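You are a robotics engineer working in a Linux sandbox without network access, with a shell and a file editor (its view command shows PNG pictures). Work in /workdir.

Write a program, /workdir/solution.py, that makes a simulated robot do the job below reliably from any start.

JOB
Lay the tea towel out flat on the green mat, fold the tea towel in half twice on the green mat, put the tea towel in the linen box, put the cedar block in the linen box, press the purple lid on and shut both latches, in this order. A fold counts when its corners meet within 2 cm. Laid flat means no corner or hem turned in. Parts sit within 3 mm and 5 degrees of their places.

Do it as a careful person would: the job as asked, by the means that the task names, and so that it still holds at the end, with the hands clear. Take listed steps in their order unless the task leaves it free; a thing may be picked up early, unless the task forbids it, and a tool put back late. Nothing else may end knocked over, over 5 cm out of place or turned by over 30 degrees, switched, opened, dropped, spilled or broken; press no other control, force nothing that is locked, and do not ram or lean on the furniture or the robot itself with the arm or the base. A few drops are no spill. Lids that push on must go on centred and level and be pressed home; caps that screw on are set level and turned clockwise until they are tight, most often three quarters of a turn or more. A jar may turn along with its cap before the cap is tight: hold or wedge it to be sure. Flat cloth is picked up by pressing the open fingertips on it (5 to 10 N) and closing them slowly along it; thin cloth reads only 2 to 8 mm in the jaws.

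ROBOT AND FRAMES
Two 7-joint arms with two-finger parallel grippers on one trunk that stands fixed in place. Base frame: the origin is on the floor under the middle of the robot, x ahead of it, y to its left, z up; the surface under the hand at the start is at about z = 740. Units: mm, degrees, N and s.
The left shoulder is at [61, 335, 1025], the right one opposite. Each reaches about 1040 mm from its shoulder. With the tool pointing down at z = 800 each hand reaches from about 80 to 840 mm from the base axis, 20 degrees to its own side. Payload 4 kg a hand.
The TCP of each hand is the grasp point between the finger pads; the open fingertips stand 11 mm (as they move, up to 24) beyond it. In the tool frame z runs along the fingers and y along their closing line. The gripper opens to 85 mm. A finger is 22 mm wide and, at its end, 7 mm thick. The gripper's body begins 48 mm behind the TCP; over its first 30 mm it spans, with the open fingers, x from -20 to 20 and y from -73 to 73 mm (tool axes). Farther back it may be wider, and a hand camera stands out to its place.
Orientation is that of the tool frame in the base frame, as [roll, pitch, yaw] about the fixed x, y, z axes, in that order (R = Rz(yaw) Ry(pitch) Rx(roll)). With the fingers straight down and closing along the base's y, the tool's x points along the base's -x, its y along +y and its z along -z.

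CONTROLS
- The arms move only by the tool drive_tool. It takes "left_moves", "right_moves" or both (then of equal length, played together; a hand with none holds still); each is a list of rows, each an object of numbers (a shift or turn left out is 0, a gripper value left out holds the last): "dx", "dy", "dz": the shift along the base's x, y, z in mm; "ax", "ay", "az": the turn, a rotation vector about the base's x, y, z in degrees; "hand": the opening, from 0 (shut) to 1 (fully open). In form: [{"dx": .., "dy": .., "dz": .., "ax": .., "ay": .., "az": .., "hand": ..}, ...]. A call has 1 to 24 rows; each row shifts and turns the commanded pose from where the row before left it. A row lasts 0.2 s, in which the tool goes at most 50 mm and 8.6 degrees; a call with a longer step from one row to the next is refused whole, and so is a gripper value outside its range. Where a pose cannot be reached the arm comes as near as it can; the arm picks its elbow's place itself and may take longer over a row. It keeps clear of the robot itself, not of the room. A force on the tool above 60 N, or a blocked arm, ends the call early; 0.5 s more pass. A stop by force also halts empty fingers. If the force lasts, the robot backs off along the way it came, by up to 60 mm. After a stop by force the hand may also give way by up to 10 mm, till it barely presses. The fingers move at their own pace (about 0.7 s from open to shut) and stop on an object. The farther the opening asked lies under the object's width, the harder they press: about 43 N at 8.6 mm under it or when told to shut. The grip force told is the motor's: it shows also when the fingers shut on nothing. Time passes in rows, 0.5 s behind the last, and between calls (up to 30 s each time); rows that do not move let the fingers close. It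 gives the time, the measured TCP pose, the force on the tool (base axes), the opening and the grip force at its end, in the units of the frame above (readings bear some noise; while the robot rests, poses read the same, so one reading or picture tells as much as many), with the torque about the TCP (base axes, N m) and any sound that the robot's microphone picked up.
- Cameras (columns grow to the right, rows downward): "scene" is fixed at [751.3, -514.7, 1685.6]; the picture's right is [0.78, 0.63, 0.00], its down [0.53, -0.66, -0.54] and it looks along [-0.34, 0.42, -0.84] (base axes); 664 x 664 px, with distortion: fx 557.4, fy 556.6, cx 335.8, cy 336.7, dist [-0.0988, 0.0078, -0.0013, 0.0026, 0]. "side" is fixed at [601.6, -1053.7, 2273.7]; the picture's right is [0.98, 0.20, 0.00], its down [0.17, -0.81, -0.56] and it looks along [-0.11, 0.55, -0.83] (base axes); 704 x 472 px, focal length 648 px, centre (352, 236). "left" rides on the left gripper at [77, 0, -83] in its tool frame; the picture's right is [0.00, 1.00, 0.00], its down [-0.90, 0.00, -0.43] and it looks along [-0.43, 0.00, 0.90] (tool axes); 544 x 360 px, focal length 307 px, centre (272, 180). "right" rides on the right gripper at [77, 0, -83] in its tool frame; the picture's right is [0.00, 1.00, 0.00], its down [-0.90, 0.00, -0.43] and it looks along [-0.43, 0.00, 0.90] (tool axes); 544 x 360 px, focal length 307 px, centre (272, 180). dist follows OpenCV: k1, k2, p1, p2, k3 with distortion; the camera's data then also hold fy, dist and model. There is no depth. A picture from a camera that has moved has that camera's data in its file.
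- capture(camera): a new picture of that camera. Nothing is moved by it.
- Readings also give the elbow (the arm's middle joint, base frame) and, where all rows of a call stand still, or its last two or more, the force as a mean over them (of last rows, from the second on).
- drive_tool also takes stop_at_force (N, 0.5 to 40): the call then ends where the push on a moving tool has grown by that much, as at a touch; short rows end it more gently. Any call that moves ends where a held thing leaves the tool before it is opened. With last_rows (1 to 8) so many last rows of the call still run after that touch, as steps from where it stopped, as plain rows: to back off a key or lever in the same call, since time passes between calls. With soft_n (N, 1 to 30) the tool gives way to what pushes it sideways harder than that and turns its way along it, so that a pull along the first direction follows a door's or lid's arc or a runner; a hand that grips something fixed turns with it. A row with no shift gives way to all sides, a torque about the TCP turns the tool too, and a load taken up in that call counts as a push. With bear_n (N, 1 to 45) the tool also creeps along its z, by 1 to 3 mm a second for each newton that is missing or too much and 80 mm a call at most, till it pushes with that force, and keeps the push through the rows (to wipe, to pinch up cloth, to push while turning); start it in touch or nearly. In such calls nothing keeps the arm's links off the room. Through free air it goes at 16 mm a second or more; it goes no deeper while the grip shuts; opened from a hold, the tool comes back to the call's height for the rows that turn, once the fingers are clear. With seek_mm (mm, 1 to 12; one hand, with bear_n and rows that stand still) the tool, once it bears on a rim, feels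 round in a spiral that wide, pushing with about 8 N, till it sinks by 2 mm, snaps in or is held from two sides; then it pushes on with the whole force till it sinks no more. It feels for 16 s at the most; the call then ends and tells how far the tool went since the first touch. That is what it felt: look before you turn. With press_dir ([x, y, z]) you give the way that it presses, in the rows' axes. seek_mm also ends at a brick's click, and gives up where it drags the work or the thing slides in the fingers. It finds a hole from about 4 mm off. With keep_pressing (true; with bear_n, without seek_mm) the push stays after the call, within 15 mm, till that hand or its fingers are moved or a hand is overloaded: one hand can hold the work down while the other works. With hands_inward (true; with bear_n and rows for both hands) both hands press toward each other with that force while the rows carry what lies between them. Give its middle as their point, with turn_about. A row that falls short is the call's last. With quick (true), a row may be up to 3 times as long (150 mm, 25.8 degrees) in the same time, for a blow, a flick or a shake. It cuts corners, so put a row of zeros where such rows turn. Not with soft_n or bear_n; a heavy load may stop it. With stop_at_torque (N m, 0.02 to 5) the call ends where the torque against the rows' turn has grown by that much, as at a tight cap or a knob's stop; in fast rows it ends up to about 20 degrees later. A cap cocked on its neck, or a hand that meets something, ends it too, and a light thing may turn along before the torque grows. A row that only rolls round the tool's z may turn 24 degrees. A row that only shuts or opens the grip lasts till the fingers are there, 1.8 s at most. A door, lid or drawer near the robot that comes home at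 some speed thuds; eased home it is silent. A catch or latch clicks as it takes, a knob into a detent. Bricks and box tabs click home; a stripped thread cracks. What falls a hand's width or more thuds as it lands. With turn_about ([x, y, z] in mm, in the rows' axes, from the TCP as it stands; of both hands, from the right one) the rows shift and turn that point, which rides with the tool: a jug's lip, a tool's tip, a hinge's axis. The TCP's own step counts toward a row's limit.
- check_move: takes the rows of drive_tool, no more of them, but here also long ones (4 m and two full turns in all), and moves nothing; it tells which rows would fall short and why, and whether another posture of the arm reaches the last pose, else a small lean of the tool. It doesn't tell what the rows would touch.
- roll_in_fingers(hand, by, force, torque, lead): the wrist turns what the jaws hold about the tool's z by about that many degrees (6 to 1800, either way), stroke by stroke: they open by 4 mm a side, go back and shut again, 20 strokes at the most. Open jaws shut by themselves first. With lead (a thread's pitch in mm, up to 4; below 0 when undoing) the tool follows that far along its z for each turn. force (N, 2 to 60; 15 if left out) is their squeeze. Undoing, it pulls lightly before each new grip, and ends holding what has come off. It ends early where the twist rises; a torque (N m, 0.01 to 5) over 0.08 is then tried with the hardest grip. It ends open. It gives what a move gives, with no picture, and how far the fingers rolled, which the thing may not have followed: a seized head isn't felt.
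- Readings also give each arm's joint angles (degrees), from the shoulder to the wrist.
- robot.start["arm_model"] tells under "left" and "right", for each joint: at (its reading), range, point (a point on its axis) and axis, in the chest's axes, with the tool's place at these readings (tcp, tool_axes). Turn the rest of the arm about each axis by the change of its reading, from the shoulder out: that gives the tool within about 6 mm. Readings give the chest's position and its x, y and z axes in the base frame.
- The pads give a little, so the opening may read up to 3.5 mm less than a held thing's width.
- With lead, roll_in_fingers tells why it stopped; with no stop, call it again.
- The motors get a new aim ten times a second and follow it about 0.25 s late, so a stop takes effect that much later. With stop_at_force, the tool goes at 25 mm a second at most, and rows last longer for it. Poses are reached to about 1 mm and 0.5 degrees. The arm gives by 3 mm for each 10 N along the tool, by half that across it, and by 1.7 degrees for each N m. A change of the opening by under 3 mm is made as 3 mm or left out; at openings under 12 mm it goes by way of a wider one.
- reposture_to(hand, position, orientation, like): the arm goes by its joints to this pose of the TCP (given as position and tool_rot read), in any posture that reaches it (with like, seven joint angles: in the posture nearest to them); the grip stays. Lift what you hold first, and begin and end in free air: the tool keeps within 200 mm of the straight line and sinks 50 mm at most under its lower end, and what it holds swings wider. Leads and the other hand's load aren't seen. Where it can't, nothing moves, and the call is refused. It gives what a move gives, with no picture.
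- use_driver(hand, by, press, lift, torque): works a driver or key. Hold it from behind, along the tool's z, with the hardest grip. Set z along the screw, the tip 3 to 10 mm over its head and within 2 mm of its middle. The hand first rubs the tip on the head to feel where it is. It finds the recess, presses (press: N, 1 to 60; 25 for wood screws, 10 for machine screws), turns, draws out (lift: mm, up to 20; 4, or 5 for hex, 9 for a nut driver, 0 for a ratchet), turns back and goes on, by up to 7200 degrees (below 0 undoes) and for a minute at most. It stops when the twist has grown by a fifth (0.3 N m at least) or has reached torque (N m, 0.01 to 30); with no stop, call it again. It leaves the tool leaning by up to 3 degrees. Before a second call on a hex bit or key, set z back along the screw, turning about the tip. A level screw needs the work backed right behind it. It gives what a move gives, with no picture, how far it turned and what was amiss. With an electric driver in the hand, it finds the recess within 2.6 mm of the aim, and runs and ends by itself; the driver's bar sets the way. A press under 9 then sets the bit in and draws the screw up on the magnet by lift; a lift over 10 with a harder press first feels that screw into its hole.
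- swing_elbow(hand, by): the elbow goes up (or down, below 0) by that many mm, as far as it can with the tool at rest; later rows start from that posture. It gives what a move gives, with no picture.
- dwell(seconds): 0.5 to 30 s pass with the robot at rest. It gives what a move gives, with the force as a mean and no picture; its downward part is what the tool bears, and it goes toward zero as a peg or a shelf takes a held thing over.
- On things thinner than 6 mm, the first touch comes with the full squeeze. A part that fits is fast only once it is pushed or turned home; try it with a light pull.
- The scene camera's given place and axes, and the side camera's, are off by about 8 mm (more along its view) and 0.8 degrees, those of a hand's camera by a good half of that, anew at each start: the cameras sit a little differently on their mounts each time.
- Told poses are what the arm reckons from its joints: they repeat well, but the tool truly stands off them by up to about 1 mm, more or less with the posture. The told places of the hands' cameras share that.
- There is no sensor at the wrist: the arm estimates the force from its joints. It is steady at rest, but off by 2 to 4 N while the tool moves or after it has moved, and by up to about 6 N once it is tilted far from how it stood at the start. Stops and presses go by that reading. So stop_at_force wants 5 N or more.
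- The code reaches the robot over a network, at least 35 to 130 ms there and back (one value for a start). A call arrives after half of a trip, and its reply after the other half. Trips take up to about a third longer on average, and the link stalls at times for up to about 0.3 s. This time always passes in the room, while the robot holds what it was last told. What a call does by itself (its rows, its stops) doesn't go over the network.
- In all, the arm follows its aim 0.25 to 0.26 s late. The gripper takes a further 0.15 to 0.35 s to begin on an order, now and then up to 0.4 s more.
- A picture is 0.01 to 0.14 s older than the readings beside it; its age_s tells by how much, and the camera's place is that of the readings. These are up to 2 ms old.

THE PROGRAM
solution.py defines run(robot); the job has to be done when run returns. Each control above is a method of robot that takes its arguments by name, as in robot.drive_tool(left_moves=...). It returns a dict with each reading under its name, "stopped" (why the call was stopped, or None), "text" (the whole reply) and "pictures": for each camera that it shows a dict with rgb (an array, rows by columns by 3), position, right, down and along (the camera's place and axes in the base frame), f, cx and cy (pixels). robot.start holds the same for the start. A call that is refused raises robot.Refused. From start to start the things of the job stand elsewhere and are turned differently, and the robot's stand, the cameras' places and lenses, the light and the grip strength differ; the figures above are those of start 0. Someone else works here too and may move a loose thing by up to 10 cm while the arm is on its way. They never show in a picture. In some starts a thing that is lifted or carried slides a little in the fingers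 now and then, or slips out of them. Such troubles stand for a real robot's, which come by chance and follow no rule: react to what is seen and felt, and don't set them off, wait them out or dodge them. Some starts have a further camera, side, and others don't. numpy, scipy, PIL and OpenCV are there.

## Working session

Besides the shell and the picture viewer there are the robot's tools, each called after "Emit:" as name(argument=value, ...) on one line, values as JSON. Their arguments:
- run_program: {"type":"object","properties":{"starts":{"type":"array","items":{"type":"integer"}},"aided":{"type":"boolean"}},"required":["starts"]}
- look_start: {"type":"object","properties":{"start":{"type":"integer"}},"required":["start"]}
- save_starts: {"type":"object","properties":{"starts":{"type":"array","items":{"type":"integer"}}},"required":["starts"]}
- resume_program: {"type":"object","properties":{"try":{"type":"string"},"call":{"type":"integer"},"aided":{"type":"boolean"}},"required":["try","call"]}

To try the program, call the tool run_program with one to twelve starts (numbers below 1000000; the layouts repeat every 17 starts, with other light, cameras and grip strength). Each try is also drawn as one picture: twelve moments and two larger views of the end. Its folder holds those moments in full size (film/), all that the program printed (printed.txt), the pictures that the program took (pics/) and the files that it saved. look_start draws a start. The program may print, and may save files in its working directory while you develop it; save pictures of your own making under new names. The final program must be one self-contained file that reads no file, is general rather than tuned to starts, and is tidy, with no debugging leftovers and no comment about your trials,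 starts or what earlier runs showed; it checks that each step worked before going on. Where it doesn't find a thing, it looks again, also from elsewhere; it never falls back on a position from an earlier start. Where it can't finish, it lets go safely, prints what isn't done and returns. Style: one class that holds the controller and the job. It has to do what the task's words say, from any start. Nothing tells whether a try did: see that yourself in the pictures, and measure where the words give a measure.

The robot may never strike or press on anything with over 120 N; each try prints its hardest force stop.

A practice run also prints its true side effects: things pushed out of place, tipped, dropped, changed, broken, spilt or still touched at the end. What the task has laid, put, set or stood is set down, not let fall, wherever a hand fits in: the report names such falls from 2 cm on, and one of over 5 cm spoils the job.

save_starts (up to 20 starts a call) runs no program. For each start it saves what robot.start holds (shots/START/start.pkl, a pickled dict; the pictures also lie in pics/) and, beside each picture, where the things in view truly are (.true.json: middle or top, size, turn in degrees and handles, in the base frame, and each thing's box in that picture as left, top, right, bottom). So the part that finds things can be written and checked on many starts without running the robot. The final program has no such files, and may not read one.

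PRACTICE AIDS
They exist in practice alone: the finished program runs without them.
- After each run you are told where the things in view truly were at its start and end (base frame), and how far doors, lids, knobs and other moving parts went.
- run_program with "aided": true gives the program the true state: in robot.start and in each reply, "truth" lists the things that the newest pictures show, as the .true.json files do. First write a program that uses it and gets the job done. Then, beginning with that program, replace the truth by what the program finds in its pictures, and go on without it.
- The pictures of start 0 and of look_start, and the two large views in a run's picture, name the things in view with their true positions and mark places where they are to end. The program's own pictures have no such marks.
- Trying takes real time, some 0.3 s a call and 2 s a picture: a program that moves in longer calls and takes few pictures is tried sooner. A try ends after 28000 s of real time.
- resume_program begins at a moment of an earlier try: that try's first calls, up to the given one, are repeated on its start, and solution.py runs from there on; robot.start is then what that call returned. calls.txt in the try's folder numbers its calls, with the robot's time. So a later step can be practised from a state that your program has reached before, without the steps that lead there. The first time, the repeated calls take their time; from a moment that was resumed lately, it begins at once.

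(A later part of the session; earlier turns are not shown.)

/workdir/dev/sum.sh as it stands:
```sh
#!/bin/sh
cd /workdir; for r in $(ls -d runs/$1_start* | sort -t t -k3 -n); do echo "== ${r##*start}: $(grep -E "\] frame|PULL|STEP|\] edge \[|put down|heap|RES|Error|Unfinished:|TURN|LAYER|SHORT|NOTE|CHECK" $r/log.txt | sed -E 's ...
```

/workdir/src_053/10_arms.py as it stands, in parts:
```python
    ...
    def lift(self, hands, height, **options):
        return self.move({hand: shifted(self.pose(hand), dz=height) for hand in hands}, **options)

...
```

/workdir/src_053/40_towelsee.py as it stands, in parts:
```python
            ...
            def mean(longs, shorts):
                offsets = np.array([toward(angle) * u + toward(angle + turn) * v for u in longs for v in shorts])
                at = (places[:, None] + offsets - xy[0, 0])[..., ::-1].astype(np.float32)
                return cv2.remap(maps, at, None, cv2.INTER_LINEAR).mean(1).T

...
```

Emit:
run_program(starts=[46,47,48,49,50,51,52,53,54,55,57,58], aided=true)

```text
start 46: the program ran to its end; ended at 503 s after 242 calls; force stops 0; side effects: none; picture: runs/054_start46/film.png
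truly, at the start (base frame, mm): tea towel middle [658.0, 52.0, 763.0], its own corners [[638.0, 179.0, 742.0], [605.0, 30.0, 741.0], [683.0, -66.0, 741.0], [743.0, 110.0, 741.0]], 24% lying open; green mat top [390.0, 30.0, 743.0], turned -90.0 degrees; linen box top [425.0, -318.0, 744.0], turned 180.0 degrees; cedar block middle [586.0, 323.0, 749.0], turned -42.0 degrees; linen box lid middle [390.0, 388.0, 749.0], turned 180.0 degrees; linen box middle [425.0, -318.0, 775.0], turned 180.0 degrees; linen box right latch middle [262.0, -318.0, 784.0], turned to 118.0 degrees (shut 0.0, open 120.0); linen box left latch middle [588.0, -318.0, 784.0], turned to 118.0 degrees (shut 0.0, open 120.0); tennis ball middle [676.0, -208.0, 778.0], turned 59.0 degrees; ball dish middle [676.0, -208.0, 755.0], turned -121.0 degrees
truly, at the end (base frame, mm): tea towel middle [385.0, 21.0, 745.0], its own corners [[251.0, 224.0, 749.0], [241.0, -156.0, 746.0], [515.0, -183.0, 749.0], [526.0, 210.0, 744.0]], 98% lying open; green mat top [390.0, 30.0, 743.0], turned -90.0 degrees; linen box top [425.0, -318.0, 744.0], turned 180.0 degrees; cedar block middle [586.0, 323.0, 749.0], turned -42.0 degrees; linen box lid middle [390.0, 388.0, 749.0], turned 180.0 degrees; linen box middle [425.0, -318.0, 775.0], turned 180.0 degrees; linen box right latch middle [262.0, -318.0, 784.0], turned to 118.0 degrees (shut 0.0, open 120.0); linen box left latch middle [588.0, -318.0, 784.0], turned to 118.0 degrees (shut 0.0, open 120.0); yellow t-shirt middle [725.0, -584.0, 776.0], its own corners (two of the hem, then the upper outer ends) [[655.0, -586.0, 745.0], [713.0, -584.0, 745.0], [752.0, -681.0, 745.0], [664.0, -506.0, 750.0]], the middle of its top edge [831.0, -600.0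, 746.0], 21% lying open; wash basket middle [730.0, -595.0, 777.0], turned -90.0 degrees
truly, parts that move: linen box right latch turns from 0 (shut) to 120 (open) degrees: 118 at the start, 118 to 118 on the way, 118 at the end; linen box left latch turns from 0 (shut) to 120 (open) degrees: 118 at the start, 118 to 118 on the way, 118 at the end

start 47: the program ran to its end; ended at 505 s after 246 calls; force stops 0; side effects: none; picture: runs/054_start47/film.png
truly, at the start (base frame, mm): tea towel middle [646.0, -46.0, 760.0], its own corners [[657.0, 72.0, 742.0], [591.0, -55.0, 741.0], [674.0, -171.0, 741.0], [701.0, 28.0, 741.0]], 25% lying open; green mat top [390.0, -20.0, 743.0], turned -90.0 degrees; linen box top [425.0, -368.0, 744.0], turned 180.0 degrees; cedar block middle [726.0, 128.0, 749.0], turned -56.0 degrees; linen box lid middle [390.0, 338.0, 749.0], turned 180.0 degrees; linen box middle [425.0, -368.0, 775.0], turned 180.0 degrees; linen box right latch middle [262.0, -368.0, 784.0], turned to 118.0 degrees (shut 0.0, open 120.0); linen box left latch middle [588.0, -368.0, 784.0], turned to 118.0 degrees (shut 0.0, open 120.0); tennis ball middle [693.0, -223.0, 778.0], turned 79.0 degrees; ball dish middle [693.0, -223.0, 755.0], turned -101.0 degrees
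truly, at the end (base frame, mm): tea towel middle [408.0, -25.0, 751.0], its own corners [[296.0, 144.0, 750.0], [289.0, -199.0, 754.0], [515.0, -209.0, 744.0], [476.0, 114.0, 744.0]], 73% lying open; green mat top [390.0, -20.0, 743.0], turned -90.0 degrees; linen box top [425.0, -368.0, 744.0], turned 180.0 degrees; cedar block middle [726.0, 128.0, 749.0], turned -56.0 degrees; linen box lid middle [390.0, 338.0, 749.0], turned 180.0 degrees; linen box middle [425.0, -368.0, 775.0], turned 180.0 degrees; linen box right latch middle [262.0, -368.0, 784.0], turned to 118.0 degrees (shut 0.0, open 120.0); linen box left latch middle [588.0, -368.0, 784.0], turned to 118.0 degrees (shut 0.0, open 120.0); yellow t-shirt middle [725.0, -634.0, 776.0], its own corners (two of the hem, then the upper outer ends) [[655.0, -636.0, 745.0], [713.0, -634.0, 745.0], [752.0, -731.0, 745.0], [664.0, -556.0, 750.0]], the middle of its top edge [831.0, -650.0, 746.0], 21% lying open
truly, parts that move: linen box right latch turns from 0 (shut) to 120 (open) degrees: 118 at the start, 118 to 118 on the way, 118 at the end; linen box left latch turns from 0 (shut) to 120 (open) degrees: 118 at the start, 118 to 118 on the way, 118 at the end

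start 48: the program ran to its end; ended at 618 s after 301 calls; force stops 0; side effects: none; picture: runs/054_start48/film.png
truly, at the start (base frame, mm): tea towel middle [794.0, -31.0, 763.0], its own corners [[760.0, 87.0, 741.0], [748.0, -57.0, 742.0], [829.0, -145.0, 741.0], [855.0, 42.0, 741.0]], 21% lying open; green mat top [490.0, -20.0, 743.0], turned -90.0 degrees; linen box top [525.0, -368.0, 744.0], turned 180.0 degrees; cedar block middle [682.0, 319.0, 749.0], turned 175.0 degrees; linen box lid middle [490.0, 338.0, 749.0], turned 180.0 degrees; linen box middle [525.0, -368.0, 775.0], turned 180.0 degrees; linen box right latch middle [362.0, -368.0, 784.0], turned to 118.0 degrees (shut 0.0, open 120.0); linen box left latch middle [688.0, -368.0, 784.0], turned to 118.0 degrees (shut 0.0, open 120.0); tennis ball middle [780.0, -284.0, 778.0], turned 79.0 degrees; ball dish middle [780.0, -284.0, 755.0], turned -101.0 degrees
truly, at the end (base frame, mm): tea towel middle [486.0, -21.0, 746.0], its own corners [[623.0, 165.0, 744.0], [619.0, -193.0, 753.0], [365.0, -227.0, 744.0], [355.0, 163.0, 760.0]], 92% lying open; green mat top [490.0, -20.0, 743.0], turned -90.0 degrees; linen box top [525.0, -368.0, 744.0], turned 180.0 degrees; cedar block middle [682.0, 319.0, 749.0], turned 175.0 degrees; linen box lid middle [490.0, 338.0, 749.0], turned 180.0 degrees; linen box right latch middle [362.0, -368.0, 784.0], turned to 118.0 degrees (shut 0.0, open 120.0); linen box middle [525.0, -368.0, 775.0], turned 180.0 degrees
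truly, parts that move: linen box right latch turns from 0 (shut) to 120 (open) degrees: 118 at the start, 118 to 118 on the way, 118 at the end; linen box left latch turns from 0 (shut) to 120 (open) degrees: 118 at the start, 118 to 118 on the way, 118 at the end

start 49: the program ran to its end; ended at 489 s after 246 calls; force stops 0; side effects: none; picture: runs/054_start49/film.png
truly, at the start (base frame, mm): tea towel middle [728.0, -29.0, 763.0], its own corners [[778.0, 82.0, 741.0], [676.0, -26.0, 741.0], [721.0, -145.0, 741.0], [842.0, -6.0, 741.0]], 25% lying open; green mat top [390.0, -20.0, 743.0], turned -90.0 degrees; linen box top [425.0, -368.0, 744.0], turned -180.0 degrees; cedar block middle [693.0, 212.0, 749.0], turned -49.0 degrees; linen box lid middle [390.0, 338.0, 749.0], turned -180.0 degrees; linen box middle [425.0, -368.0, 775.0], turned -180.0 degrees; linen box left latch middle [589.0, -368.0, 784.0], turned to 118.0 degrees (shut 0.0, open 120.0); linen box right latch middle [262.0, -368.0, 784.0], turned to 118.0 degrees (shut 0.0, open 120.0); tennis ball middle [685.0, -281.0, 778.0], turned 82.0 degrees; ball dish middle [685.0, -281.0, 755.0], turned -98.0 degrees
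truly, at the end (base frame, mm): tea towel middle [368.0, -16.0, 749.0], its own corners [[337.0, 169.0, 744.0], [504.0, -76.0, 744.0], [286.0, -230.0, 744.0], [497.0, 69.0, 744.0]], 54% lying open; green mat top [390.0, -20.0, 743.0], turned -90.0 degrees; linen box top [425.0, -368.0, 744.0], turned -180.0 degrees; cedar block middle [693.0, 212.0, 749.0], turned -49.0 degrees; linen box lid middle [390.0, 338.0, 749.0], turned -180.0 degrees; linen box middle [425.0, -368.0, 775.0], turned -180.0 degrees; linen box right latch middle [262.0, -368.0, 784.0], turned to 118.0 degrees (shut 0.0, open 120.0); linen box left latch middle [589.0, -368.0, 784.0], turned to 118.0 degrees (shut 0.0, open 120.0); yellow t-shirt middle [725.0, -634.0, 776.0], its own corners (two of the hem, then the upper outer ends) [[656.0, -636.0, 745.0], [713.0, -634.0, 745.0], [753.0, -731.0, 745.0], [665.0, -556.0, 750.0]], the middle of its top edge [832.0, -649.0, 746.0], 21% lying open
truly, parts that move: linen box left latch turns from 0 (shut) to 120 (open) degrees: 118 at the start, 118 to 118 on the way, 118 at the end; linen box right latch turns from 0 (shut) to 120 (open) degrees: 118 at the start, 118 to 118 on the way, 118 at the end

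start 50: the program ran to its end; ended at 495 s after 265 calls; force stops 0; side effects: none; picture: runs/054_start50/film.png
truly, at the start (base frame, mm): tea towel middle [701.0, 42.0, 760.0], its own corners [[709.0, 161.0, 741.0], [646.0, 36.0, 741.0], [686.0, -75.0, 741.0], [786.0, 116.0, 741.0]], 26% lying open; green mat top [440.0, 30.0, 743.0], turned -90.0 degrees; linen box top [475.0, -318.0, 744.0], turned -180.0 degrees; cedar block middle [792.0, 166.0, 749.0], turned -175.0 degrees; linen box lid middle [440.0, 388.0, 749.0], turned -180.0 degrees; linen box middle [475.0, -318.0, 775.0], turned -180.0 degrees; linen box right latch middle [312.0, -318.0, 784.0], turned to 118.0 degrees (shut 0.0, open 120.0); linen box left latch middle [639.0, -318.0, 784.0], turned to 118.0 degrees (shut 0.0, open 120.0); tennis ball middle [690.0, -232.0, 778.0], turned 100.0 degrees; ball dish middle [690.0, -232.0, 755.0], turned -80.0 degrees
truly, at the end (base frame, mm): tea towel middle [448.0, 46.0, 745.0], its own corners [[562.0, 258.0, 744.0], [597.0, -130.0, 744.0], [324.0, -164.0, 744.0], [340.0, 230.0, 744.0]], 96% lying open; green mat top [440.0, 30.0, 743.0], turned -90.0 degrees; linen box top [475.0, -318.0, 744.0], turned -180.0 degrees; cedar block middle [792.0, 166.0, 749.0], turned -175.0 degrees; linen box lid middle [440.0, 388.0, 749.0], turned -180.0 degrees; linen box right latch middle [312.0, -318.0, 784.0], turned to 118.0 degrees (shut 0.0, open 120.0); linen box middle [475.0, -318.0, 775.0], turned -180.0 degrees
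truly, parts that move: linen box right latch turns from 0 (shut) to 120 (open) degrees: 118 at the start, 118 to 118 on the way, 118 at the end; linen box left latch turns from 0 (shut) to 120 (open) degrees: 118 at the start, 118 to 118 on the way, 118 at the end

start 51: the program ran to its end; ended at 535 s after 255 calls; force stops 1, the hardest at 61 N; side effects: none; picture: runs/054_start51/film.png
truly, at the start (base frame, mm): tea towel middle [700.0, -63.0, 762.0], its own corners [[757.0, 39.0, 742.0], [650.0, -60.0, 741.0], [682.0, -189.0, 742.0], [801.0, -45.0, 741.0]], 24% lying open; green mat top [390.0, -20.0, 743.0], turned -90.0 degrees; linen box top [425.0, -368.0, 744.0], turned -180.0 degrees; cedar block middle [664.0, 218.0, 749.0], turned -156.0 degrees; linen box lid middle [390.0, 338.0, 749.0], turned -180.0 degrees; linen box middle [425.0, -368.0, 775.0], turned -180.0 degrees; linen box left latch middle [589.0, -368.0, 784.0], turned to 118.0 degrees (shut 0.0, open 120.0); tennis ball middle [656.0, -239.0, 778.0], turned 125.0 degrees; linen box right latch middle [262.0, -368.0, 784.0], turned to 118.0 degrees (shut 0.0, open 120.0); ball dish middle [656.0, -239.0, 755.0], turned -55.0 degrees
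truly, at the end (base frame, mm): tea towel middle [421.0, -350.0, 751.0], its own corners [[329.0, -426.0, 744.0], [400.0, -303.0, 789.0], [329.0, -427.0, 759.0], [323.0, -427.0, 746.0]], 27% lying open; green mat top [390.0, -20.0, 743.0], turned -90.0 degrees; linen box top [425.0, -368.0, 744.0], turned -180.0 degrees; cedar block middle [664.0, 218.0, 749.0], turned -156.0 degrees; linen box lid middle [390.0, 338.0, 749.0], turned -180.0 degrees; linen box middle [425.0, -368.0, 775.0], turned -180.0 degrees; linen box right latch middle [262.0, -368.0, 784.0], turned to 118.2 degrees (shut 0.0, open 120.0); linen box left latch middle [589.0, -368.0, 784.0], turned to 118.2 degrees (shut 0.0, open 120.0); pawn middle [395.0, 727.0, 760.0], turned -83.0 degrees; die middle [452.0, 727.0, 751.0], turned -85.0 degrees; pawn middle [395.0, 783.0, 760.0], turned -97.0 degrees; dice shaker middle [515.0, 727.0, 760.0], turned -87.0 degrees; counter tub middle [452.0, 783.0, 757.0], turned -92.0 degrees; tennis ball middle [656.0, -239.0, 778.0], turned 125.0 degrees; counter tub middle [452.0, 839.0, 757.0], turned -93.0 degrees; card pack middle [512.0, 815.0, 761.0], turned -94.0 degrees
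truly, parts that move: linen box left latch turns from 0 (shut) to 120 (open) degrees: 118 at the start, 118 to 118.2 on the way, 118.2 at the end; linen box right latch turns from 0 (shut) to 120 (open) degrees: 118 at the start, 118 to 118.2 on the way, 118.2 at the end

start 52: the program ran to its end; ended at 475 s after 261 calls; force stops 0; side effects: none; picture: runs/054_start52/film.png
truly, at the start (base frame, mm): tea towel middle [680.0, -32.0, 763.0], its own corners [[689.0, 80.0, 742.0], [627.0, -49.0, 741.0], [682.0, -139.0, 741.0], [767.0, 14.0, 742.0]], 20% lying open; green mat top [440.0, 30.0, 743.0], turned -90.0 degrees; linen box top [475.0, -318.0, 744.0], turned 180.0 degrees; cedar block middle [641.0, 254.0, 749.0], turned -107.0 degrees; linen box lid middle [440.0, 388.0, 749.0], turned 180.0 degrees; linen box middle [475.0, -318.0, 775.0], turned 180.0 degrees; linen box left latch middle [638.0, -318.0, 784.0], turned to 118.0 degrees (shut 0.0, open 120.0); linen box right latch middle [312.0, -318.0, 784.0], turned to 118.0 degrees (shut 0.0, open 120.0); tennis ball middle [700.0, -206.0, 778.0], turned 95.0 degrees; ball dish middle [700.0, -206.0, 755.0], turned -85.0 degrees
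truly, at the end (base frame, mm): tea towel middle [420.0, 38.0, 745.0], its own corners [[533.0, 245.0, 744.0], [554.0, -149.0, 754.0], [317.0, -160.0, 751.0], [298.0, 214.0, 760.0]], 85% lying open; green mat top [440.0, 30.0, 743.0], turned -90.0 degrees; linen box top [475.0, -318.0, 744.0], turned 180.0 degrees; cedar block middle [641.0, 254.0, 749.0], turned -107.0 degrees; linen box lid middle [440.0, 388.0, 749.0], turned 180.0 degrees; linen box right latch middle [312.0, -318.0, 784.0], turned to 118.0 degrees (shut 0.0, open 120.0); linen box middle [475.0, -318.0, 775.0], turned 180.0 degrees
truly, parts that move: linen box left latch turns from 0 (shut) to 120 (open) degrees: 118 at the start, 118 to 118 on the way, 118 at the end; linen box right latch turns from 0 (shut) to 120 (open) degrees: 118 at the start, 118 to 118 on the way, 118 at the end

start 53: the program ran to its end; ended at 354 s after 186 calls; force stops 0; side effects: none; picture: runs/054_start53/film.png
truly, at the start (base frame, mm): tea towel middle [727.0, -22.0, 760.0], its own corners [[772.0, 92.0, 742.0], [671.0, -14.0, 742.0], [683.0, -144.0, 741.0], [844.0, 28.0, 741.0]], 24% lying open; green mat top [440.0, 30.0, 743.0], turned -90.0 degrees; linen box top [475.0, -318.0, 744.0], turned 180.0 degrees; cedar block middle [697.0, 237.0, 749.0], turned -26.0 degrees; linen box lid middle [440.0, 388.0, 749.0], turned 180.0 degrees; linen box middle [475.0, -318.0, 775.0], turned 180.0 degrees; linen box right latch middle [312.0, -318.0, 784.0], turned to 118.0 degrees (shut 0.0, open 120.0); linen box left latch middle [638.0, -318.0, 784.0], turned to 118.0 degrees (shut 0.0, open 120.0); tennis ball middle [699.0, -259.0, 778.0], turned 104.0 degrees
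truly, at the end (base frame, mm): tea towel middle [478.0, -312.0, 750.0], its own corners [[381.0, -387.0, 744.0], [510.0, -243.0, 747.0], [378.0, -377.0, 753.0], [378.0, -380.0, 751.0]], 26% lying open; green mat top [440.0, 30.0, 743.0], turned -90.0 degrees; linen box top [475.0, -318.0, 744.0], turned 180.0 degrees; cedar block middle [697.0, 237.0, 749.0], turned -26.0 degrees; linen box lid middle [440.0, 388.0, 749.0], turned 180.0 degrees; linen box middle [475.0, -318.0, 775.0], turned 180.0 degrees; linen box right latch middle [312.0, -318.0, 784.0], turned to 118.1 degrees (shut 0.0, open 120.0); linen box left latch middle [639.0, -319.0, 784.0], turned to 118.1 degrees (shut 0.0, open 120.0); tennis ball middle [699.0, -259.0, 778.0], turned 104.0 degrees; ball dish middle [699.0, -259.0, 755.0], turned -76.0 degrees; die middle [502.0, 777.0, 751.0], turned -85.0 degrees; dice shaker middle [565.0, 777.0, 760.0], turned -87.0 degrees; counter tub middle [502.0, 833.0, 757.0], turned -92.0 degrees; yellow t-shirt middle [775.0, -584.0, 776.0], its own corners (two of the hem, then the upper outer ends) [[705.0, -586.0, 745.0], [763.0, -584.0, 745.0], [802.0, -681.0, 745.0], [714.0, -506.0, 750.0]], the middle of its top edge [881.0, -600.0, 746.0], 21% lying open; wash basket middle [780.0, -595.0, 777.0], turned -90.0 degrees; counter tub middle [502.0, 889.0, 757.0], turned -93.0 degrees
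truly, parts that move: linen box right latch turns from 0 (shut) to 120 (open) degrees: 118 at the start, 118 to 118.1 on the way, 118.1 at the end; linen box left latch turns from 0 (shut) to 120 (open) degrees: 118 at the start, 118 to 118.1 on the way, 118.1 at the end

start 54: the program ran to its end; ended at 393 s after 190 calls; force stops 0; side effects: none; picture: runs/054_start54/film.png
truly, at the start (base frame, mm): tea towel middle [712.0, -70.0, 765.0], its own corners [[715.0, 52.0, 742.0], [656.0, -86.0, 742.0], [730.0, -184.0, 741.0], [749.0, 6.0, 741.0]], 21% lying open; green mat top [390.0, -20.0, 743.0], turned -90.0 degrees; linen box top [425.0, -368.0, 744.0], turned -180.0 degrees; cedar block middle [678.0, 266.0, 749.0], turned -152.0 degrees; linen box lid middle [390.0, 338.0, 749.0], turned -180.0 degrees; linen box left latch middle [589.0, -368.0, 784.0], turned to 118.0 degrees (shut 0.0, open 120.0); linen box middle [425.0, -368.0, 775.0], turned -180.0 degrees; tennis ball middle [688.0, -258.0, 778.0], turned 61.0 degrees; ball dish middle [688.0, -258.0, 755.0], turned -119.0 degrees; linen box right latch middle [262.0, -368.0, 784.0], turned to 118.0 degrees (shut 0.0, open 120.0)
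truly, at the end (base frame, mm): tea towel middle [446.0, -370.0, 756.0], its own corners [[424.0, -416.0, 745.0], [330.0, -399.0, 744.0], [328.0, -407.0, 752.0], [431.0, -422.0, 745.0]], 28% lying open; green mat top [390.0, -20.0, 743.0], turned -90.0 degrees; linen box top [422.0, -363.0, 744.0], turned 178.0 degrees; cedar block middle [678.0, 266.0, 749.0], turned -152.0 degrees; linen box lid middle [390.0, 338.0, 749.0], turned -180.0 degrees; linen box middle [422.0, -363.0, 775.0], turned 178.0 degrees; linen box left latch middle [586.0, -368.0, 784.0], turned to 118.3 degrees (shut 0.0, open 120.0); linen box right latch middle [259.0, -358.0, 784.0], turned to 118.3 degrees (shut 0.0, open 120.0); pawn middle [395.0, 727.0, 760.0], turned -83.0 degrees; die middle [452.0, 727.0, 751.0], turned -85.0 degrees; dice shaker middle [515.0, 727.0, 760.0], turned -87.0 degrees; card pack middle [512.0, 815.0, 761.0], turned -94.0 degrees; tennis ball middle [688.0, -258.0, 778.0], turned 61.0 degrees; ball dish middle [688.0, -258.0, 755.0], turned -119.0 degrees; yellow t-shirt middle [725.0, -634.0, 776.0], its own corners (two of the hem, then the upper outer ends) [[656.0, -636.0, 745.0], [713.0, -634.0, 745.0], [753.0, -731.0, 745.0], [665.0, -556.0, 750.0]], the middle of its top edge [832.0, -649.0, 746.0], 21% lying open; wash basket middle [730.0, -645.0, 777.0], turned -90.0 degrees
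truly, parts that move: linen box left latch turns from 0 (shut) to 120 (open) degrees: 118 at the start, 118 to 118.3 on the way, 118.3 at the end; linen box right latch turns from 0 (shut) to 120 (open) degrees: 118 at the start, 118 to 118.3 on the way, 118.3 at the end

start 55: the program ran to its end; ended at 504 s after 239 calls; force stops 0; side effects: none; picture: runs/054_start55/film.png
truly, at the start (base frame, mm): tea towel middle [728.0, 49.0, 762.0], its own corners [[764.0, 155.0, 741.0], [674.0, 38.0, 742.0], [698.0, -61.0, 741.0], [778.0, 97.0, 742.0]], 18% lying open; green mat top [390.0, 30.0, 743.0], turned -90.0 degrees; linen box top [425.0, -318.0, 744.0], turned -180.0 degrees; cedar block middle [720.0, 334.0, 749.0], turned -77.0 degrees; linen box lid middle [390.0, 388.0, 749.0], turned -180.0 degrees; linen box middle [425.0, -318.0, 775.0], turned -180.0 degrees; linen box right latch middle [262.0, -318.0, 784.0], turned to 118.0 degrees (shut 0.0, open 120.0); linen box left latch middle [589.0, -318.0, 784.0], turned to 118.0 degrees (shut 0.0, open 120.0); tennis ball middle [703.0, -185.0, 778.0], turned 106.0 degrees; ball dish middle [703.0, -185.0, 755.0], turned -74.0 degrees
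truly, at the end (base frame, mm): tea towel middle [391.0, 14.0, 747.0], its own corners [[278.0, 208.0, 749.0], [262.0, -135.0, 744.0], [513.0, -190.0, 744.0], [489.0, 198.0, 744.0]], 86% lying open; green mat top [390.0, 30.0, 743.0], turned -90.0 degrees; linen box top [425.0, -318.0, 744.0], turned -180.0 degrees; cedar block middle [720.0, 334.0, 749.0], turned -77.0 degrees; linen box lid middle [390.0, 388.0, 749.0], turned -180.0 degrees; linen box middle [425.0, -318.0, 775.0], turned -180.0 degrees; linen box right latch middle [262.0, -318.0, 784.0], turned to 118.0 degrees (shut 0.0, open 120.0); linen box left latch middle [589.0, -318.0, 784.0], turned to 118.0 degrees (shut 0.0, open 120.0); yellow t-shirt middle [725.0, -584.0, 776.0], its own corners (two of the hem, then the upper outer ends) [[656.0, -586.0, 745.0], [713.0, -584.0, 745.0], [753.0, -681.0, 745.0], [664.0, -506.0, 750.0]], the middle of its top edge [832.0, -599.0, 746.0], 21% lying open; wash basket middle [730.0, -595.0, 777.0], turned -90.0 degrees
truly, parts that move: linen box right latch turns from 0 (shut) to 120 (open) degrees: 118 at the start, 118 to 118 on the way, 118 at the end; linen box left latch turns from 0 (shut) to 120 (open) degrees: 118 at the start, 118 to 118 on the way, 118 at the end

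start 57: the program ran to its end; ended at 380 s after 195 calls; force stops 0; side effects: none; picture: runs/054_start57/film.png
truly, at the start (base frame, mm): tea towel middle [680.0, -46.0, 761.0], its own corners [[730.0, 59.0, 742.0], [624.0, -48.0, 741.0], [655.0, -152.0, 741.0], [780.0, -15.0, 741.0]], 22% lying open; green mat top [390.0, -20.0, 743.0], turned -90.0 degrees; linen box top [425.0, -368.0, 744.0], turned -180.0 degrees; cedar block middle [782.0, 122.0, 749.0], turned 177.0 degrees; linen box lid middle [390.0, 338.0, 749.0], turned -180.0 degrees; linen box left latch middle [589.0, -368.0, 784.0], turned to 118.0 degrees (shut 0.0, open 120.0); tennis ball middle [650.0, -253.0, 778.0], turned 85.0 degrees; linen box middle [425.0, -368.0, 775.0], turned -180.0 degrees; ball dish middle [650.0, -253.0, 755.0], turned -95.0 degrees; linen box right latch middle [262.0, -368.0, 784.0], turned to 118.0 degrees (shut 0.0, open 120.0)
truly, at the end (base frame, mm): tea towel middle [324.0, -34.0, 748.0], its own corners [[282.0, 53.0, 745.0], [266.0, 58.0, 744.0], [261.0, 49.0, 756.0], [264.0, 35.0, 757.0]], 26% lying open; green mat top [390.0, -20.0, 743.0], turned -90.0 degrees; linen box top [425.0, -368.0, 744.0], turned -180.0 degrees; cedar block middle [782.0, 122.0, 749.0], turned 177.0 degrees; linen box lid middle [390.0, 338.0, 749.0], turned -180.0 degrees; linen box middle [425.0, -368.0, 775.0], turned -180.0 degrees; linen box right latch middle [262.0, -368.0, 784.0], turned to 118.0 degrees (shut 0.0, open 120.0); linen box left latch middle [589.0, -368.0, 784.0], turned to 118.0 degrees (shut 0.0, open 120.0); pawn middle [395.0, 727.0, 760.0], turned -83.0 degrees; die middle [452.0, 727.0, 751.0], turned -85.0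 degrees; pawn middle [395.0, 783.0, 760.0], turned -97.0 degrees; dice shaker middle [515.0, 727.0, 760.0], turned -87.0 degrees; counter tub middle [452.0, 783.0, 757.0], turned -92.0 degrees; tennis ball middle [650.0, -253.0, 778.0], turned 85.0 degrees; counter tub middle [452.0, 839.0, 757.0], turned -93.0 degrees; ball dish middle [650.0, -253.0, 755.0], turned -95.0 degrees
truly, parts that move: linen box left latch turns from 0 (shut) to 120 (open) degrees: 118 at the start, 118 to 118 on the way, 118 at the end; linen box right latch turns from 0 (shut) to 120 (open) degrees: 118 at the start, 118 to 118 on the way, 118 at the end

start 58: the program ran to its end; ended at 483 s after 247 calls; force stops 0; side effects: none; picture: runs/054_start58/film.png
truly, at the start (base frame, mm): tea towel middle [682.0, -51.0, 761.0], its own corners [[666.0, 73.0, 742.0], [637.0, -73.0, 741.0], [721.0, -180.0, 741.0], [779.0, 17.0, 741.0]], 25% lying open; green mat top [390.0, -20.0, 743.0], turned -90.0 degrees; linen box top [425.0, -368.0, 744.0], turned -180.0 degrees; cedar block middle [571.0, 340.0, 749.0], turned -98.0 degrees; linen box lid middle [390.0, 338.0, 749.0], turned -180.0 degrees; linen box middle [425.0, -368.0, 775.0], turned -180.0 degrees; linen box left latch middle [589.0, -368.0, 784.0], turned to 118.0 degrees (shut 0.0, open 120.0); linen box right latch middle [262.0, -368.0, 784.0], turned to 118.0 degrees (shut 0.0, open 120.0); tennis ball middle [667.0, -262.0, 778.0], turned 104.0 degrees; ball dish middle [667.0, -262.0, 755.0], turned -76.0 degrees
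truly, at the end (base frame, mm): tea towel middle [397.0, -17.0, 745.0], its own corners [[306.0, 177.0, 749.0], [312.0, -216.0, 746.0], [533.0, -211.0, 744.0], [522.0, 185.0, 744.0]], 88% lying open; green mat top [390.0, -20.0, 743.0], turned -90.0 degrees; linen box top [425.0, -368.0, 744.0], turned -180.0 degrees; cedar block middle [571.0, 340.0, 749.0], turned -98.0 degrees; linen box lid middle [390.0, 338.0, 749.0], turned -180.0 degrees; linen box middle [425.0, -368.0, 775.0], turned -180.0 degrees; linen box right latch middle [262.0, -368.0, 784.0], turned to 118.0 degrees (shut 0.0, open 120.0); linen box left latch middle [589.0, -368.0, 784.0], turned to 118.0 degrees (shut 0.0, open 120.0); yellow t-shirt middle [725.0, -634.0, 776.0], its own corners (two of the hem, then the upper outer ends) [[656.0, -636.0, 745.0], [713.0, -634.0, 745.0], [753.0, -731.0, 745.0], [665.0, -556.0, 750.0]], the middle of its top edge [832.0, -649.0, 746.0], 21% lying open
truly, parts that move: linen box left latch turns from 0 (shut) to 120 (open) degrees: 118 at the start, 118 to 118 on the way, 118 at the end; linen box right latch turns from 0 (shut) to 120 (open) degrees: 118 at the start, 118 to 118 on the way, 118 at the end
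```

```bash
cd /workdir; dev/sum.sh 054 620; python3 dev/t_mat.py 054 10 150 46,47,48,50,52,55,58
```

```text
== 46: 18 heap|d10 l72 s89|134 TURN 1|d2 l5 s101|176 FLAT|220 F1 True|RES1 [4,24,265,276,278]|d32 l22 s89|335 TURN -1|d3 l18 s99|378 TURN -1|d6 l5 s100|P|d3 l9 s100|P|d3 l14 s100|452 TURN 1|<run_path>.Unfinished: the tea towel is not laid flat|
== 47: 15 heap|d16 l25 s86|126 TURN 1|d4 l36 s88|177 TURN 1|d4 l36 s89|216 TURN -1|d24 l38 s88|255 TURN -1|d5 l7 s100|P|d3 l6 s101|310 FLAT|346 F1 True|RES1 [25,2,277,260,278]|386 put down ['left']|<run_path>.Unfinished: the tea towel is not laid flat|
== 48: 15 heap|d47 l28 s93|136 TURN 1|d1 l1 s102|177 FLAT|215 F1 True|RES1 [4,17,268,276,280]|250 F2 True|RES2 [87,15,4,96,96]|354 put down ['left']|d12 l44 s85|361 TURN 1|d5 l67 s77|413 TURN 1|d1 l3 s102|454 FLAT|489 F1 True|RES1 [25,16,265,261,277]|<run_path>.Unfinished: the tea towel is not laid flat|
== 49: 19 heap|d30 l42 s84|140 TURN 1|d6 l35 s89|181 TURN 1|d8 l32 s89|222 TURN -1|d17 l33 s92|261 TURN -1|d5 l38 s88|301 E|NOTE stopped in row 7 (left hand): |345 put down ['right']|<run_path>.Unfinished: the tea towel is not laid flat|
== 50: 15 heap|d16 l47 s89|143 TURN 1|d32 l32 s87|185 TURN 1|d3 l35 s88|225 TURN -1|d10 l77 s74|265 TURN -1|d9 l38 s88|305 E|NOTE stopped in row 2 (left hand): |d14 l51 s79|356 TURN -1|d9 l0 s100|398 TURN -1|d6 l4 s100|P|d7 l3 s101|454 TURN 1|<run_path>.Unfinished: the tea towel is not laid flat|
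== 51: 17 heap|SHORT right|SHORT right|SHORT left|SHORT right|SHORT left|SHORT right|NOTE stopped in row 1 (right hand):|SHORT left|SHORT right|113 put down ['left','right']|SHORT left|SHORT right|179 put down ['left']|d20 l73 s81|317 TURN -1|d8 l45 s86|358 TURN -1|d1 l2 s102|400 FLAT|442 F1 True|RES1 [5,15,271,277,281]|477 F2 True|RES2 [8,12,10,18,20]|530 IN True B|RES3 [149,14,6,146,152]|
== 52: 16 heap|d64 l41 s85|126 TURN 1|d2 l36 s95|173 TURN 1|d4 l66 s93|213 TURN -1|d6 l74 s81|252 TURN -1|d2 l24 s99|293 E|NOTE stopped in row 2 (right hand):|d11 l57 s81|355 TURN -1|d5 l47 s87|394 TURN -1|d2 l40 s89|435 TURN 1|<run_path>.Unfinished: the tea towel is not laid flat|
== 53: 15 heap|d32 l33 s85|145 TURN 1|d12 l53 s85|196 TURN 1|d2 l3 s102|234 FLAT|275 F1 True|RES1 [5,4,278,276,279]|308 F2 True|RES2 [1,3,7,9,9]|349 IN True B|RES3 [193,3,10,188,193]|
== 54: 18 heap|d40 l69 s80|145 TURN 1|d4 l34 s88|197 TURN 1|d1 l1 s101|240 FLAT|285 F1 True|RES1 [10,15,268,274,282]|320 F2 True|RES2 [6,18,14,19,21]|387 IN True A|RES3 [95,104,9,11,104]|
== 55: 17 heap|89 put down ['left']|97 E|d55 l34 s92|162 TURN 1|d5 l38 s88|202 TURN 1|d0 l-0 s103|241 FLAT|SHORT right|301 F1 True|RES1 [5,12,273,275,279]|344 F2 True|RES2 [26,8,15,34,34]|382 put down ['left']|<run_path>.Unfinished: the tea towel is not laid flat|
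== 57: 17 heap|d13 l24 s93|143 TURN 1|d3 l36 s89|195 TURN 1|d2 l1 s102|235 FLAT|279 F1 True|RES1 [8,9,272,276,281]|313 F2 True|RES2 [4,20,23,11,23]|LAYER LEFT ['left'] [5]|LAYER LEFT ['left'] [4]|LAYER LEFT ['left'] [8]|368 IN False B|368 put down ['right']|RES3 [16,14,28,15,28]|
== 58: 16 heap|d40 l23 s88|140 TURN 1|d3 l4 s101|189 FLAT|224 F1 True|RES1 [5,10,274,273,277]|257 F2 True|RES2 [126,10,40,164,164]|d14 l94 s83|393 TURN 1|d5 l34 s88|445 TURN 1|<run_path>.Unfinished: the tea towel is not laid flat|
```

View /workdir/v/a.png

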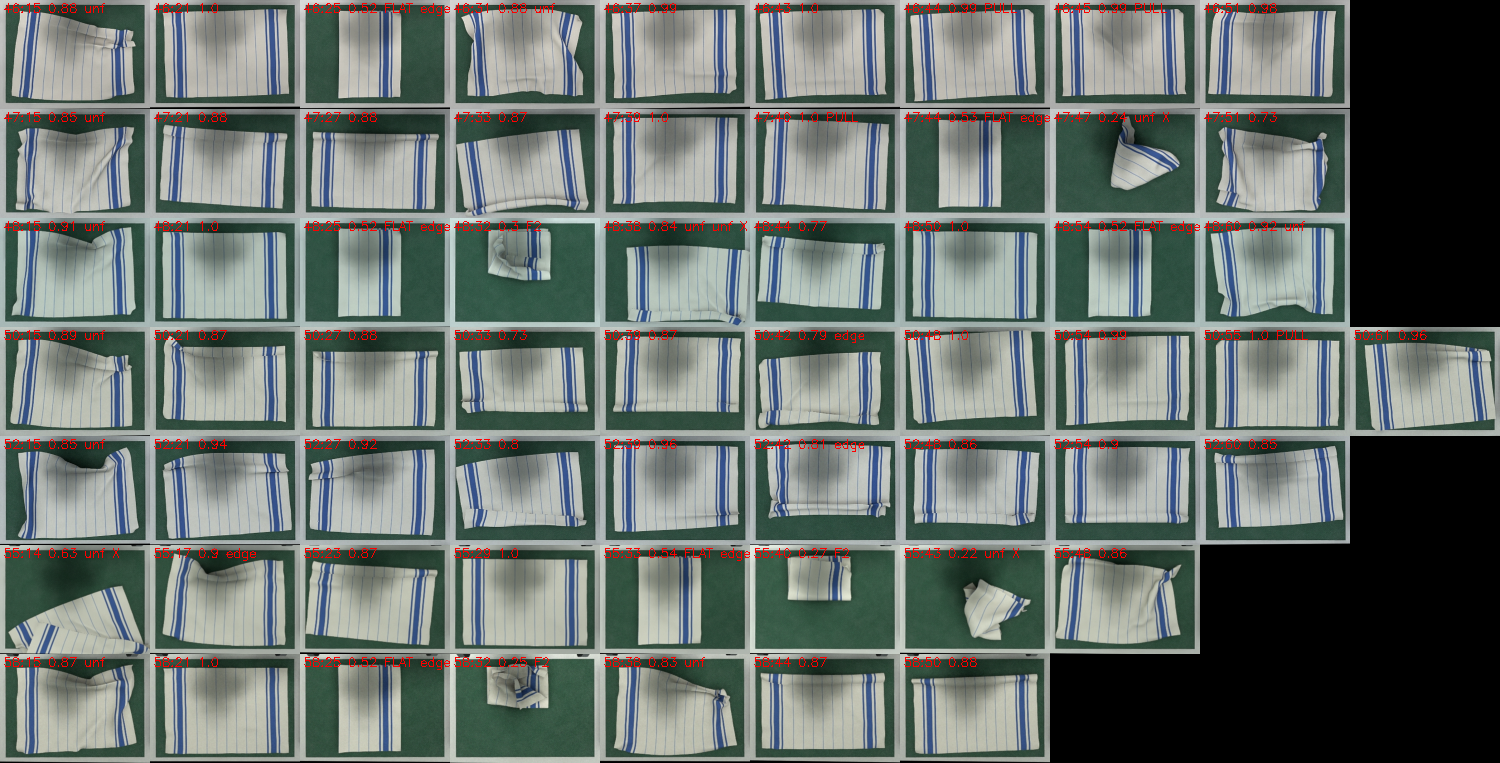

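```bash
cd /workdir && cat > dev/t_turn.py <<'E'
import re,glob,numpy as np,json,sys
for r in sorted(glob.glob(f'runs/{sys.argv[1]}*')):
    txt=open(r+'/log.txt').read()
    for part in txt.split('] TURN ')[1:]:
        way=int(part.split()[0]); part=part.split('] frame')[0]+'] frame'+(part.split('] frame')+[''])[1].split('\n')[0]
        caps=re.findall(r'cap (\d+) \w+ (\w+) (\[\[\S+) ',part); w=re.findall(r'swept.*',part)
        d={}
        for i,t,c in caps: d.setdefault(t,(int(i),np.array(json.loads(c))))
        if 'sprung' not in d or 'look_at_mat' not in d or 'lack' not in part: continue
        c0=d['corner_again'][1]; idx=np.argsort(-way*c0[:,0])[:2]; idx=idx[np.argsort(-c0[idx,1])]
        tail=[k for k in range(4) if k not in idx]
        P=[json.loads(x) for x in re.findall(r'[LR] (\[.*?\]) z',w[0])]; W=re.findall(r'w=(\S+)',w[0])
        g=d['mat_shows'][1][idx]; sp=d['sprung'][1]; e=d['look_at_mat'][1]
        print(r[-2:],d['sprung'][0],way,'w',W,'lift(out,z)',[(int(way*(q[0]-p[0])+10),int(q[2]-774)) for p,q in zip(P,g)],
          'sprung',[(int(abs(q[0]-sp[tail,0].mean())),int(q[2]-744)) for q in sp[idx]],'end',[(int(abs(q[0]-e[tail,0].mean())),int(q[2]-744)) for q in e[idx]],re.search(r'lack (\S+)',part).group(1))
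E
python3 dev/t_turn.py 054 | sed 's/, /,/g; s/'"'"'//g'
```

```text
Traceback (most recent call last):
  File "/workdir/dev/t_turn.py", line 5, in <module>
    way=int(part.split()[0]); part=part.split('] frame')[0]+'] frame'+(part.split('] frame')+[''])[1].split('\n')[0]
ValueError: invalid literal for int() with base 10: '1.0'
```

```bash
cd /workdir && sed -i 's/way=int(part.split()\[0\])/way=int(float(part.split()[0]))/' dev/t_turn.py; python3 dev/t_turn.py 054 | sed 's/, /,/g; s/'"'"'//g; s/(out,z)//'
```

```text
46 20 1 w [2.8,4.8] lift [(-7,-2),(-9,-3)] sprung [(253,24),(260,16)] end [(274,17),(264,11)] 5.4
46 36 -1 w [2.4,2.8] lift [(-1,-1),(-7,-3)] sprung [(250,0),(276,5)] end [(249,0),(277,4)] 18.5
46 42 -1 w [6.4,6.4] lift [(-3,-5),(-6,-1)] sprung [(263,7),(251,24)] end [(259,5),(275,10)] 5.4
47 20 1 w [2.9,3.2] lift [(-8,-3),(-5,27)] sprung [(216,3),(240,45)] end [(203,3),(227,9)] 36.1
47 26 1 w [2.3,3.6] lift [(-5,-4),(-7,-3)] sprung [(219,4),(226,3)] end [(219,4),(216,3)] 36.5
47 32 -1 w [7.2,6.0] lift [(-7,5),(-6,6)] sprung [(232,4),(217,0)] end [(236,0),(238,0)] 38.7
47 38 -1 w [4.0,3.6] lift [(-3,20),(-5,10)] sprung [(273,0),(267,11)] end [(273,0),(271,5)] 7.5
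48 20 1 w [4.0,3.2] lift [(-6,-4),(-6,18)] sprung [(267,14),(275,2)] end [(270,13),(276,1)] 1.0
48 43 1 w [7.2,8.5] lift [(-6,-4),(-11,-2)] sprung [(199,12),(220,0)] end [(199,12),(223,1)] 67.8
48 49 1 w [3.6,2.9] lift [(-7,-5),(-9,-3)] sprung [(262,15),(276,6)] end [(265,13),(277,3)] 3.0
49 20 1 w [2.9,5.2] lift [(-5,-3),(-8,-3)] sprung [(214,2),(226,4)] end [(214,2),(220,2)] 35.1
49 26 1 w [7.6,2.9] lift [(-3,-7),(-6,-4)] sprung [(213,6),(223,6)] end [(213,5),(220,4)] 32.3
49 32 -1 w [11.2,11.2] lift [(-9,13),(-8,18)] sprung [(248,0),(248,4)] end [(257,0),(252,1)] 33.9
49 38 -1 w [2.9,8.8] lift [(-1,18),(-7,13)] sprung [(198,12),(221,29)] end [(198,11),(209,6)] 38.6
50 20 1 w [4.5,2.0] lift [(-3,-5),(-6,23)] sprung [(214,4),(229,36)] end [(208,2),(269,6)] 32.5
50 26 1 w [4.0,4.0] lift [(-5,-3),(-9,-5)] sprung [(224,4),(223,12)] end [(224,4),(222,12)] 35.0
50 32 -1 w [7.2,3.5] lift [(-5,14),(2,15)] sprung [(194,11),(185,10)] end [(194,10),(185,9)] 77.3
50 38 -1 w [2.0,3.2] lift [(-3,15),(-5,-2)] sprung [(204,12),(212,4)] end [(205,12),(211,4)] 38.9
50 47 -1 w [4.0,2.8] lift [(-4,12),(-2,11)] sprung [(262,1),(278,0)] end [(261,1),(279,0)] 0.5
50 53 -1 w [1.5,6.5] lift [(-4,15),(-4,-2)] sprung [(269,0),(268,12)] end [(265,0),(277,7)] 4.5
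51 29 -1 w [2.3,3.3] lift [(-2,-4),(-1,0)] sprung [(200,2),(213,8)] end [(200,2),(208,3)] 45.9
51 35 -1 w [2.3,4.0] lift [(-4,-3),(-5,0)] sprung [(268,15),(274,8)] end [(272,12),(275,7)] 2.0
52 20 1 w [1.9,4.3] lift [(-3,5),(-10,-6)] sprung [(253,12),(223,0)] end [(256,11),(223,0)] 36.5
52 26 1 w [2.9,2.4] lift [(-6,0),(2,10)] sprung [(264,4),(228,24)] end [(263,5),(217,8)] 66.9
52 32 -1 w [2.4,2.9] lift [(-3,11),(12,-18)] sprung [(188,22),(168,2)] end [(188,19),(154,3)] 74.5
52 38 -1 w [2.9,4.3] lift [(0,15),(-4,8)] sprung [(251,0),(272,0)] end [(251,0),(272,0)] 24.5
52 47 -1 w [2.9,6.5] lift [(-3,19),(-4,-1)] sprung [(197,25),(209,4)] end [(195,21),(203,3)] 47.5
52 53 -1 w [3.1,6.5] lift [(0,17),(-6,1)] sprung [(212,19),(211,14)] end [(212,19),(210,11)] 40.5
53 20 1 w [8.1,2.3] lift [(-6,11),(-3,9)] sprung [(201,2),(199,7)] end [(197,2),(199,2)] 53.1
53 26 1 w [2.3,6.1] lift [(-5,-3),(-8,-5)] sprung [(278,8),(269,11)] end [(279,6),(271,10)] 3.0
54 20 1 w [3.6,2.5] lift [(-9,-4),(-8,-2)] sprung [(223,3),(221,7)] end [(213,2),(218,2)] 34.9
54 26 1 w [6.5,2.5] lift [(-3,-5),(-7,11)] sprung [(267,15),(268,6)] end [(270,12),(272,3)] 1.9
55 22 1 w [2.5,6.8] lift [(-8,-4),(0,-5)] sprung [(206,5),(217,2)] end [(200,4),(219,2)] 38.1
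55 28 1 w [2.5,6.8] lift [(-6,-3),(-5,-4)] sprung [(271,12),(273,10)] end [(273,9),(276,2)] -0.0
57 20 1 w [4.0,2.8] lift [(-2,-2),(-7,-3)] sprung [(228,3),(224,5)] end [(228,2),(223,5)] 36.5
57 26 1 w [5.9,3.7] lift [(-7,-4),(-7,-3)] sprung [(268,6),(274,12)] end [(268,6),(278,10)] 1.6
58 20 1 w [3.2,2.4] lift [(-10,-2),(-9,-3)] sprung [(270,13),(271,12)] end [(272,10),(272,10)] 4.0
58 43 1 w [3.2,2.4] lift [(-3,10),(-2,2)] sprung [(222,5),(226,2)] end [(212,2),(225,2)] 34.5
```

```bash
cd /workdir
python3 dev/t_f.py 054 48,58,53,51,54 mat_shows,look_at_mat,look_at 215 7; for s in 48 58 53 51 54; do echo == $s; sed -n '/STEP FLAT/,/RES3\|put down/p' runs/054_start$s/log.txt | grep -E "cap .*(look_at_mat|mat_shows|sprung|up |look_at )" | awk '!(/right mat_shows/)' | head -9 | cut -d' ' -f4,6,7 | tr '\n' ' '; echo; done
```

```text
== 48
25 look_at_mat [[628,62,745],[624,60,744],[348,54,750],[360,57,762]] 28 mat_shows [[575,60,770],[576,57,769],[349,53,750],[366,56,760]] 30 sprung [[364,58,761],[445,47,749],[350,53,751],[365,57,758]] 31 look_at [[359,57,758],[445,47,749],[349,53,750],[362,59,756]] 32 look_at_mat [[359,57,758],[445,47,749],[349,53,750],[362,59,756]] 54 look_at_mat [[626,62,744],[610,42,744],[349,58,749],[361,60,760]] 60 look_at_mat [[623,165,744],[619,-193,753],[365,-227,744],[355,163,760]] 
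== 58
25 look_at_mat [[528,63,745],[524,60,744],[251,57,744],[254,60,754]] 28 mat_shows [[474,63,769],[517,43,752],[252,50,744],[261,51,755]] 30 sprung [[303,57,748],[403,-32,756],[252,50,744],[261,52,753]] 31 look_at [[291,39,774],[392,-35,759],[252,50,744],[260,51,751]] 32 look_at_mat [[291,39,774],[392,-35,759],[252,50,744],[260,51,751]] 38 look_at_mat [[354,142,773],[258,-199,746],[510,-211,744],[501,172,745]] 41 mat_shows [[335,145,778],[260,-199,746],[470,-190,776],[453,155,784]] 43 sprung [[520,173,744],[520,-222,744],[294,-222,746],[298,171,749]] 44 look_at_mat [[518,173,744],[518,-222,744],[293,-223,746],[306,170,746]] 
== 53
31 look_at_mat [[299,113,749],[302,112,744],[578,109,745],[577,113,746]] 34 mat_shows [[303,113,750],[302,112,744],[524,107,770],[525,114,774]] 36 sprung [[303,113,746],[302,112,744],[314,106,763],[302,111,757]] 37 look_at [[303,113,745],[302,112,744],[298,108,752],[299,111,751]] 38 look_at_mat [[303,113,745],[302,112,744],[298,108,752],[299,111,751]] 41 mat_shows [[348,112,775],[342,104,770],[342,107,805],[344,104,795]] 43 up [[422,113,895],[391,-10,754],[423,107,926],[422,104,916]] 46 look_at [[381,-387,744],[510,-243,747],[378,-377,753],[378,-380,751]] 
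== 51
40 look_at_mat [[254,64,744],[258,60,744],[535,58,744],[525,60,755]] 43 mat_shows [[259,67,745],[259,61,744],[482,59,769],[485,58,803]] 45 sprung [[260,67,744],[257,60,744],[280,60,768],[253,61,750]] 46 look_at [[259,68,744],[257,60,744],[247,61,759],[250,64,747]] 47 look_at_mat [[259,68,744],[257,60,744],[247,61,759],[250,64,747]] 50 mat_shows [[297,68,772],[270,60,747],[292,63,807],[297,60,774]] 52 up [[369,64,892],[261,-11,759],[372,59,926],[370,56,894]] 55 look_at [[329,-426,744],[400,-303,789],[329,-427,759],[323,-427,746]] 
== 54
31 look_at_mat [[240,62,752],[248,60,745],[522,55,748],[508,61,745]] 34 mat_shows [[243,60,753],[248,59,745],[473,45,767],[472,60,773]] 36 sprung [[242,60,750],[248,59,745],[256,39,759],[262,56,767]] 37 look_at [[242,60,748],[248,59,745],[253,42,752],[247,57,761]] 38 look_at_mat [[242,60,748],[248,59,745],[253,42,752],[247,57,761]] 41 mat_shows [[229,55,751],[236,55,745],[245,41,752],[238,47,765]] 43 up [[247,-6,744],[257,53,795],[243,45,814],[233,-24,745]] 46 look_at [[424,-416,745],[330,-399,744],[328,-407,752],[431,-422,745]] /workdir/dev/t_f.py:23: RuntimeWarning: divide by zero encountered in scalar divide
  im=np.clip(im*(190/np.percentile(im,92)),0,255).astype(np.uint8); cv2.putText(im,f"{s}:{i} {c['tag']}",(3,14),0,.45,(255,255,0),1); row.append(im)
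/workdir/dev/t_f.py:23: RuntimeWarning: invalid value encountered in multiply
  im=np.clip(im*(190/np.percentile(im,92)),0,255).astype(np.uint8); cv2.putText(im,f"{s}:{i} {c['tag']}",(3,14),0,.45,(255,255,0),1); row.append(im)
/workdir/dev/t_f.py:23: RuntimeWarning: invalid value encountered in cast
  im=np.clip(im*(190/np.percentile(im,92)),0,255).astype(np.uint8); cv2.putText(im,f"{s}:{i} {c['tag']}",(3,14),0,.45,(255,255,0),1); row.append(im)
```

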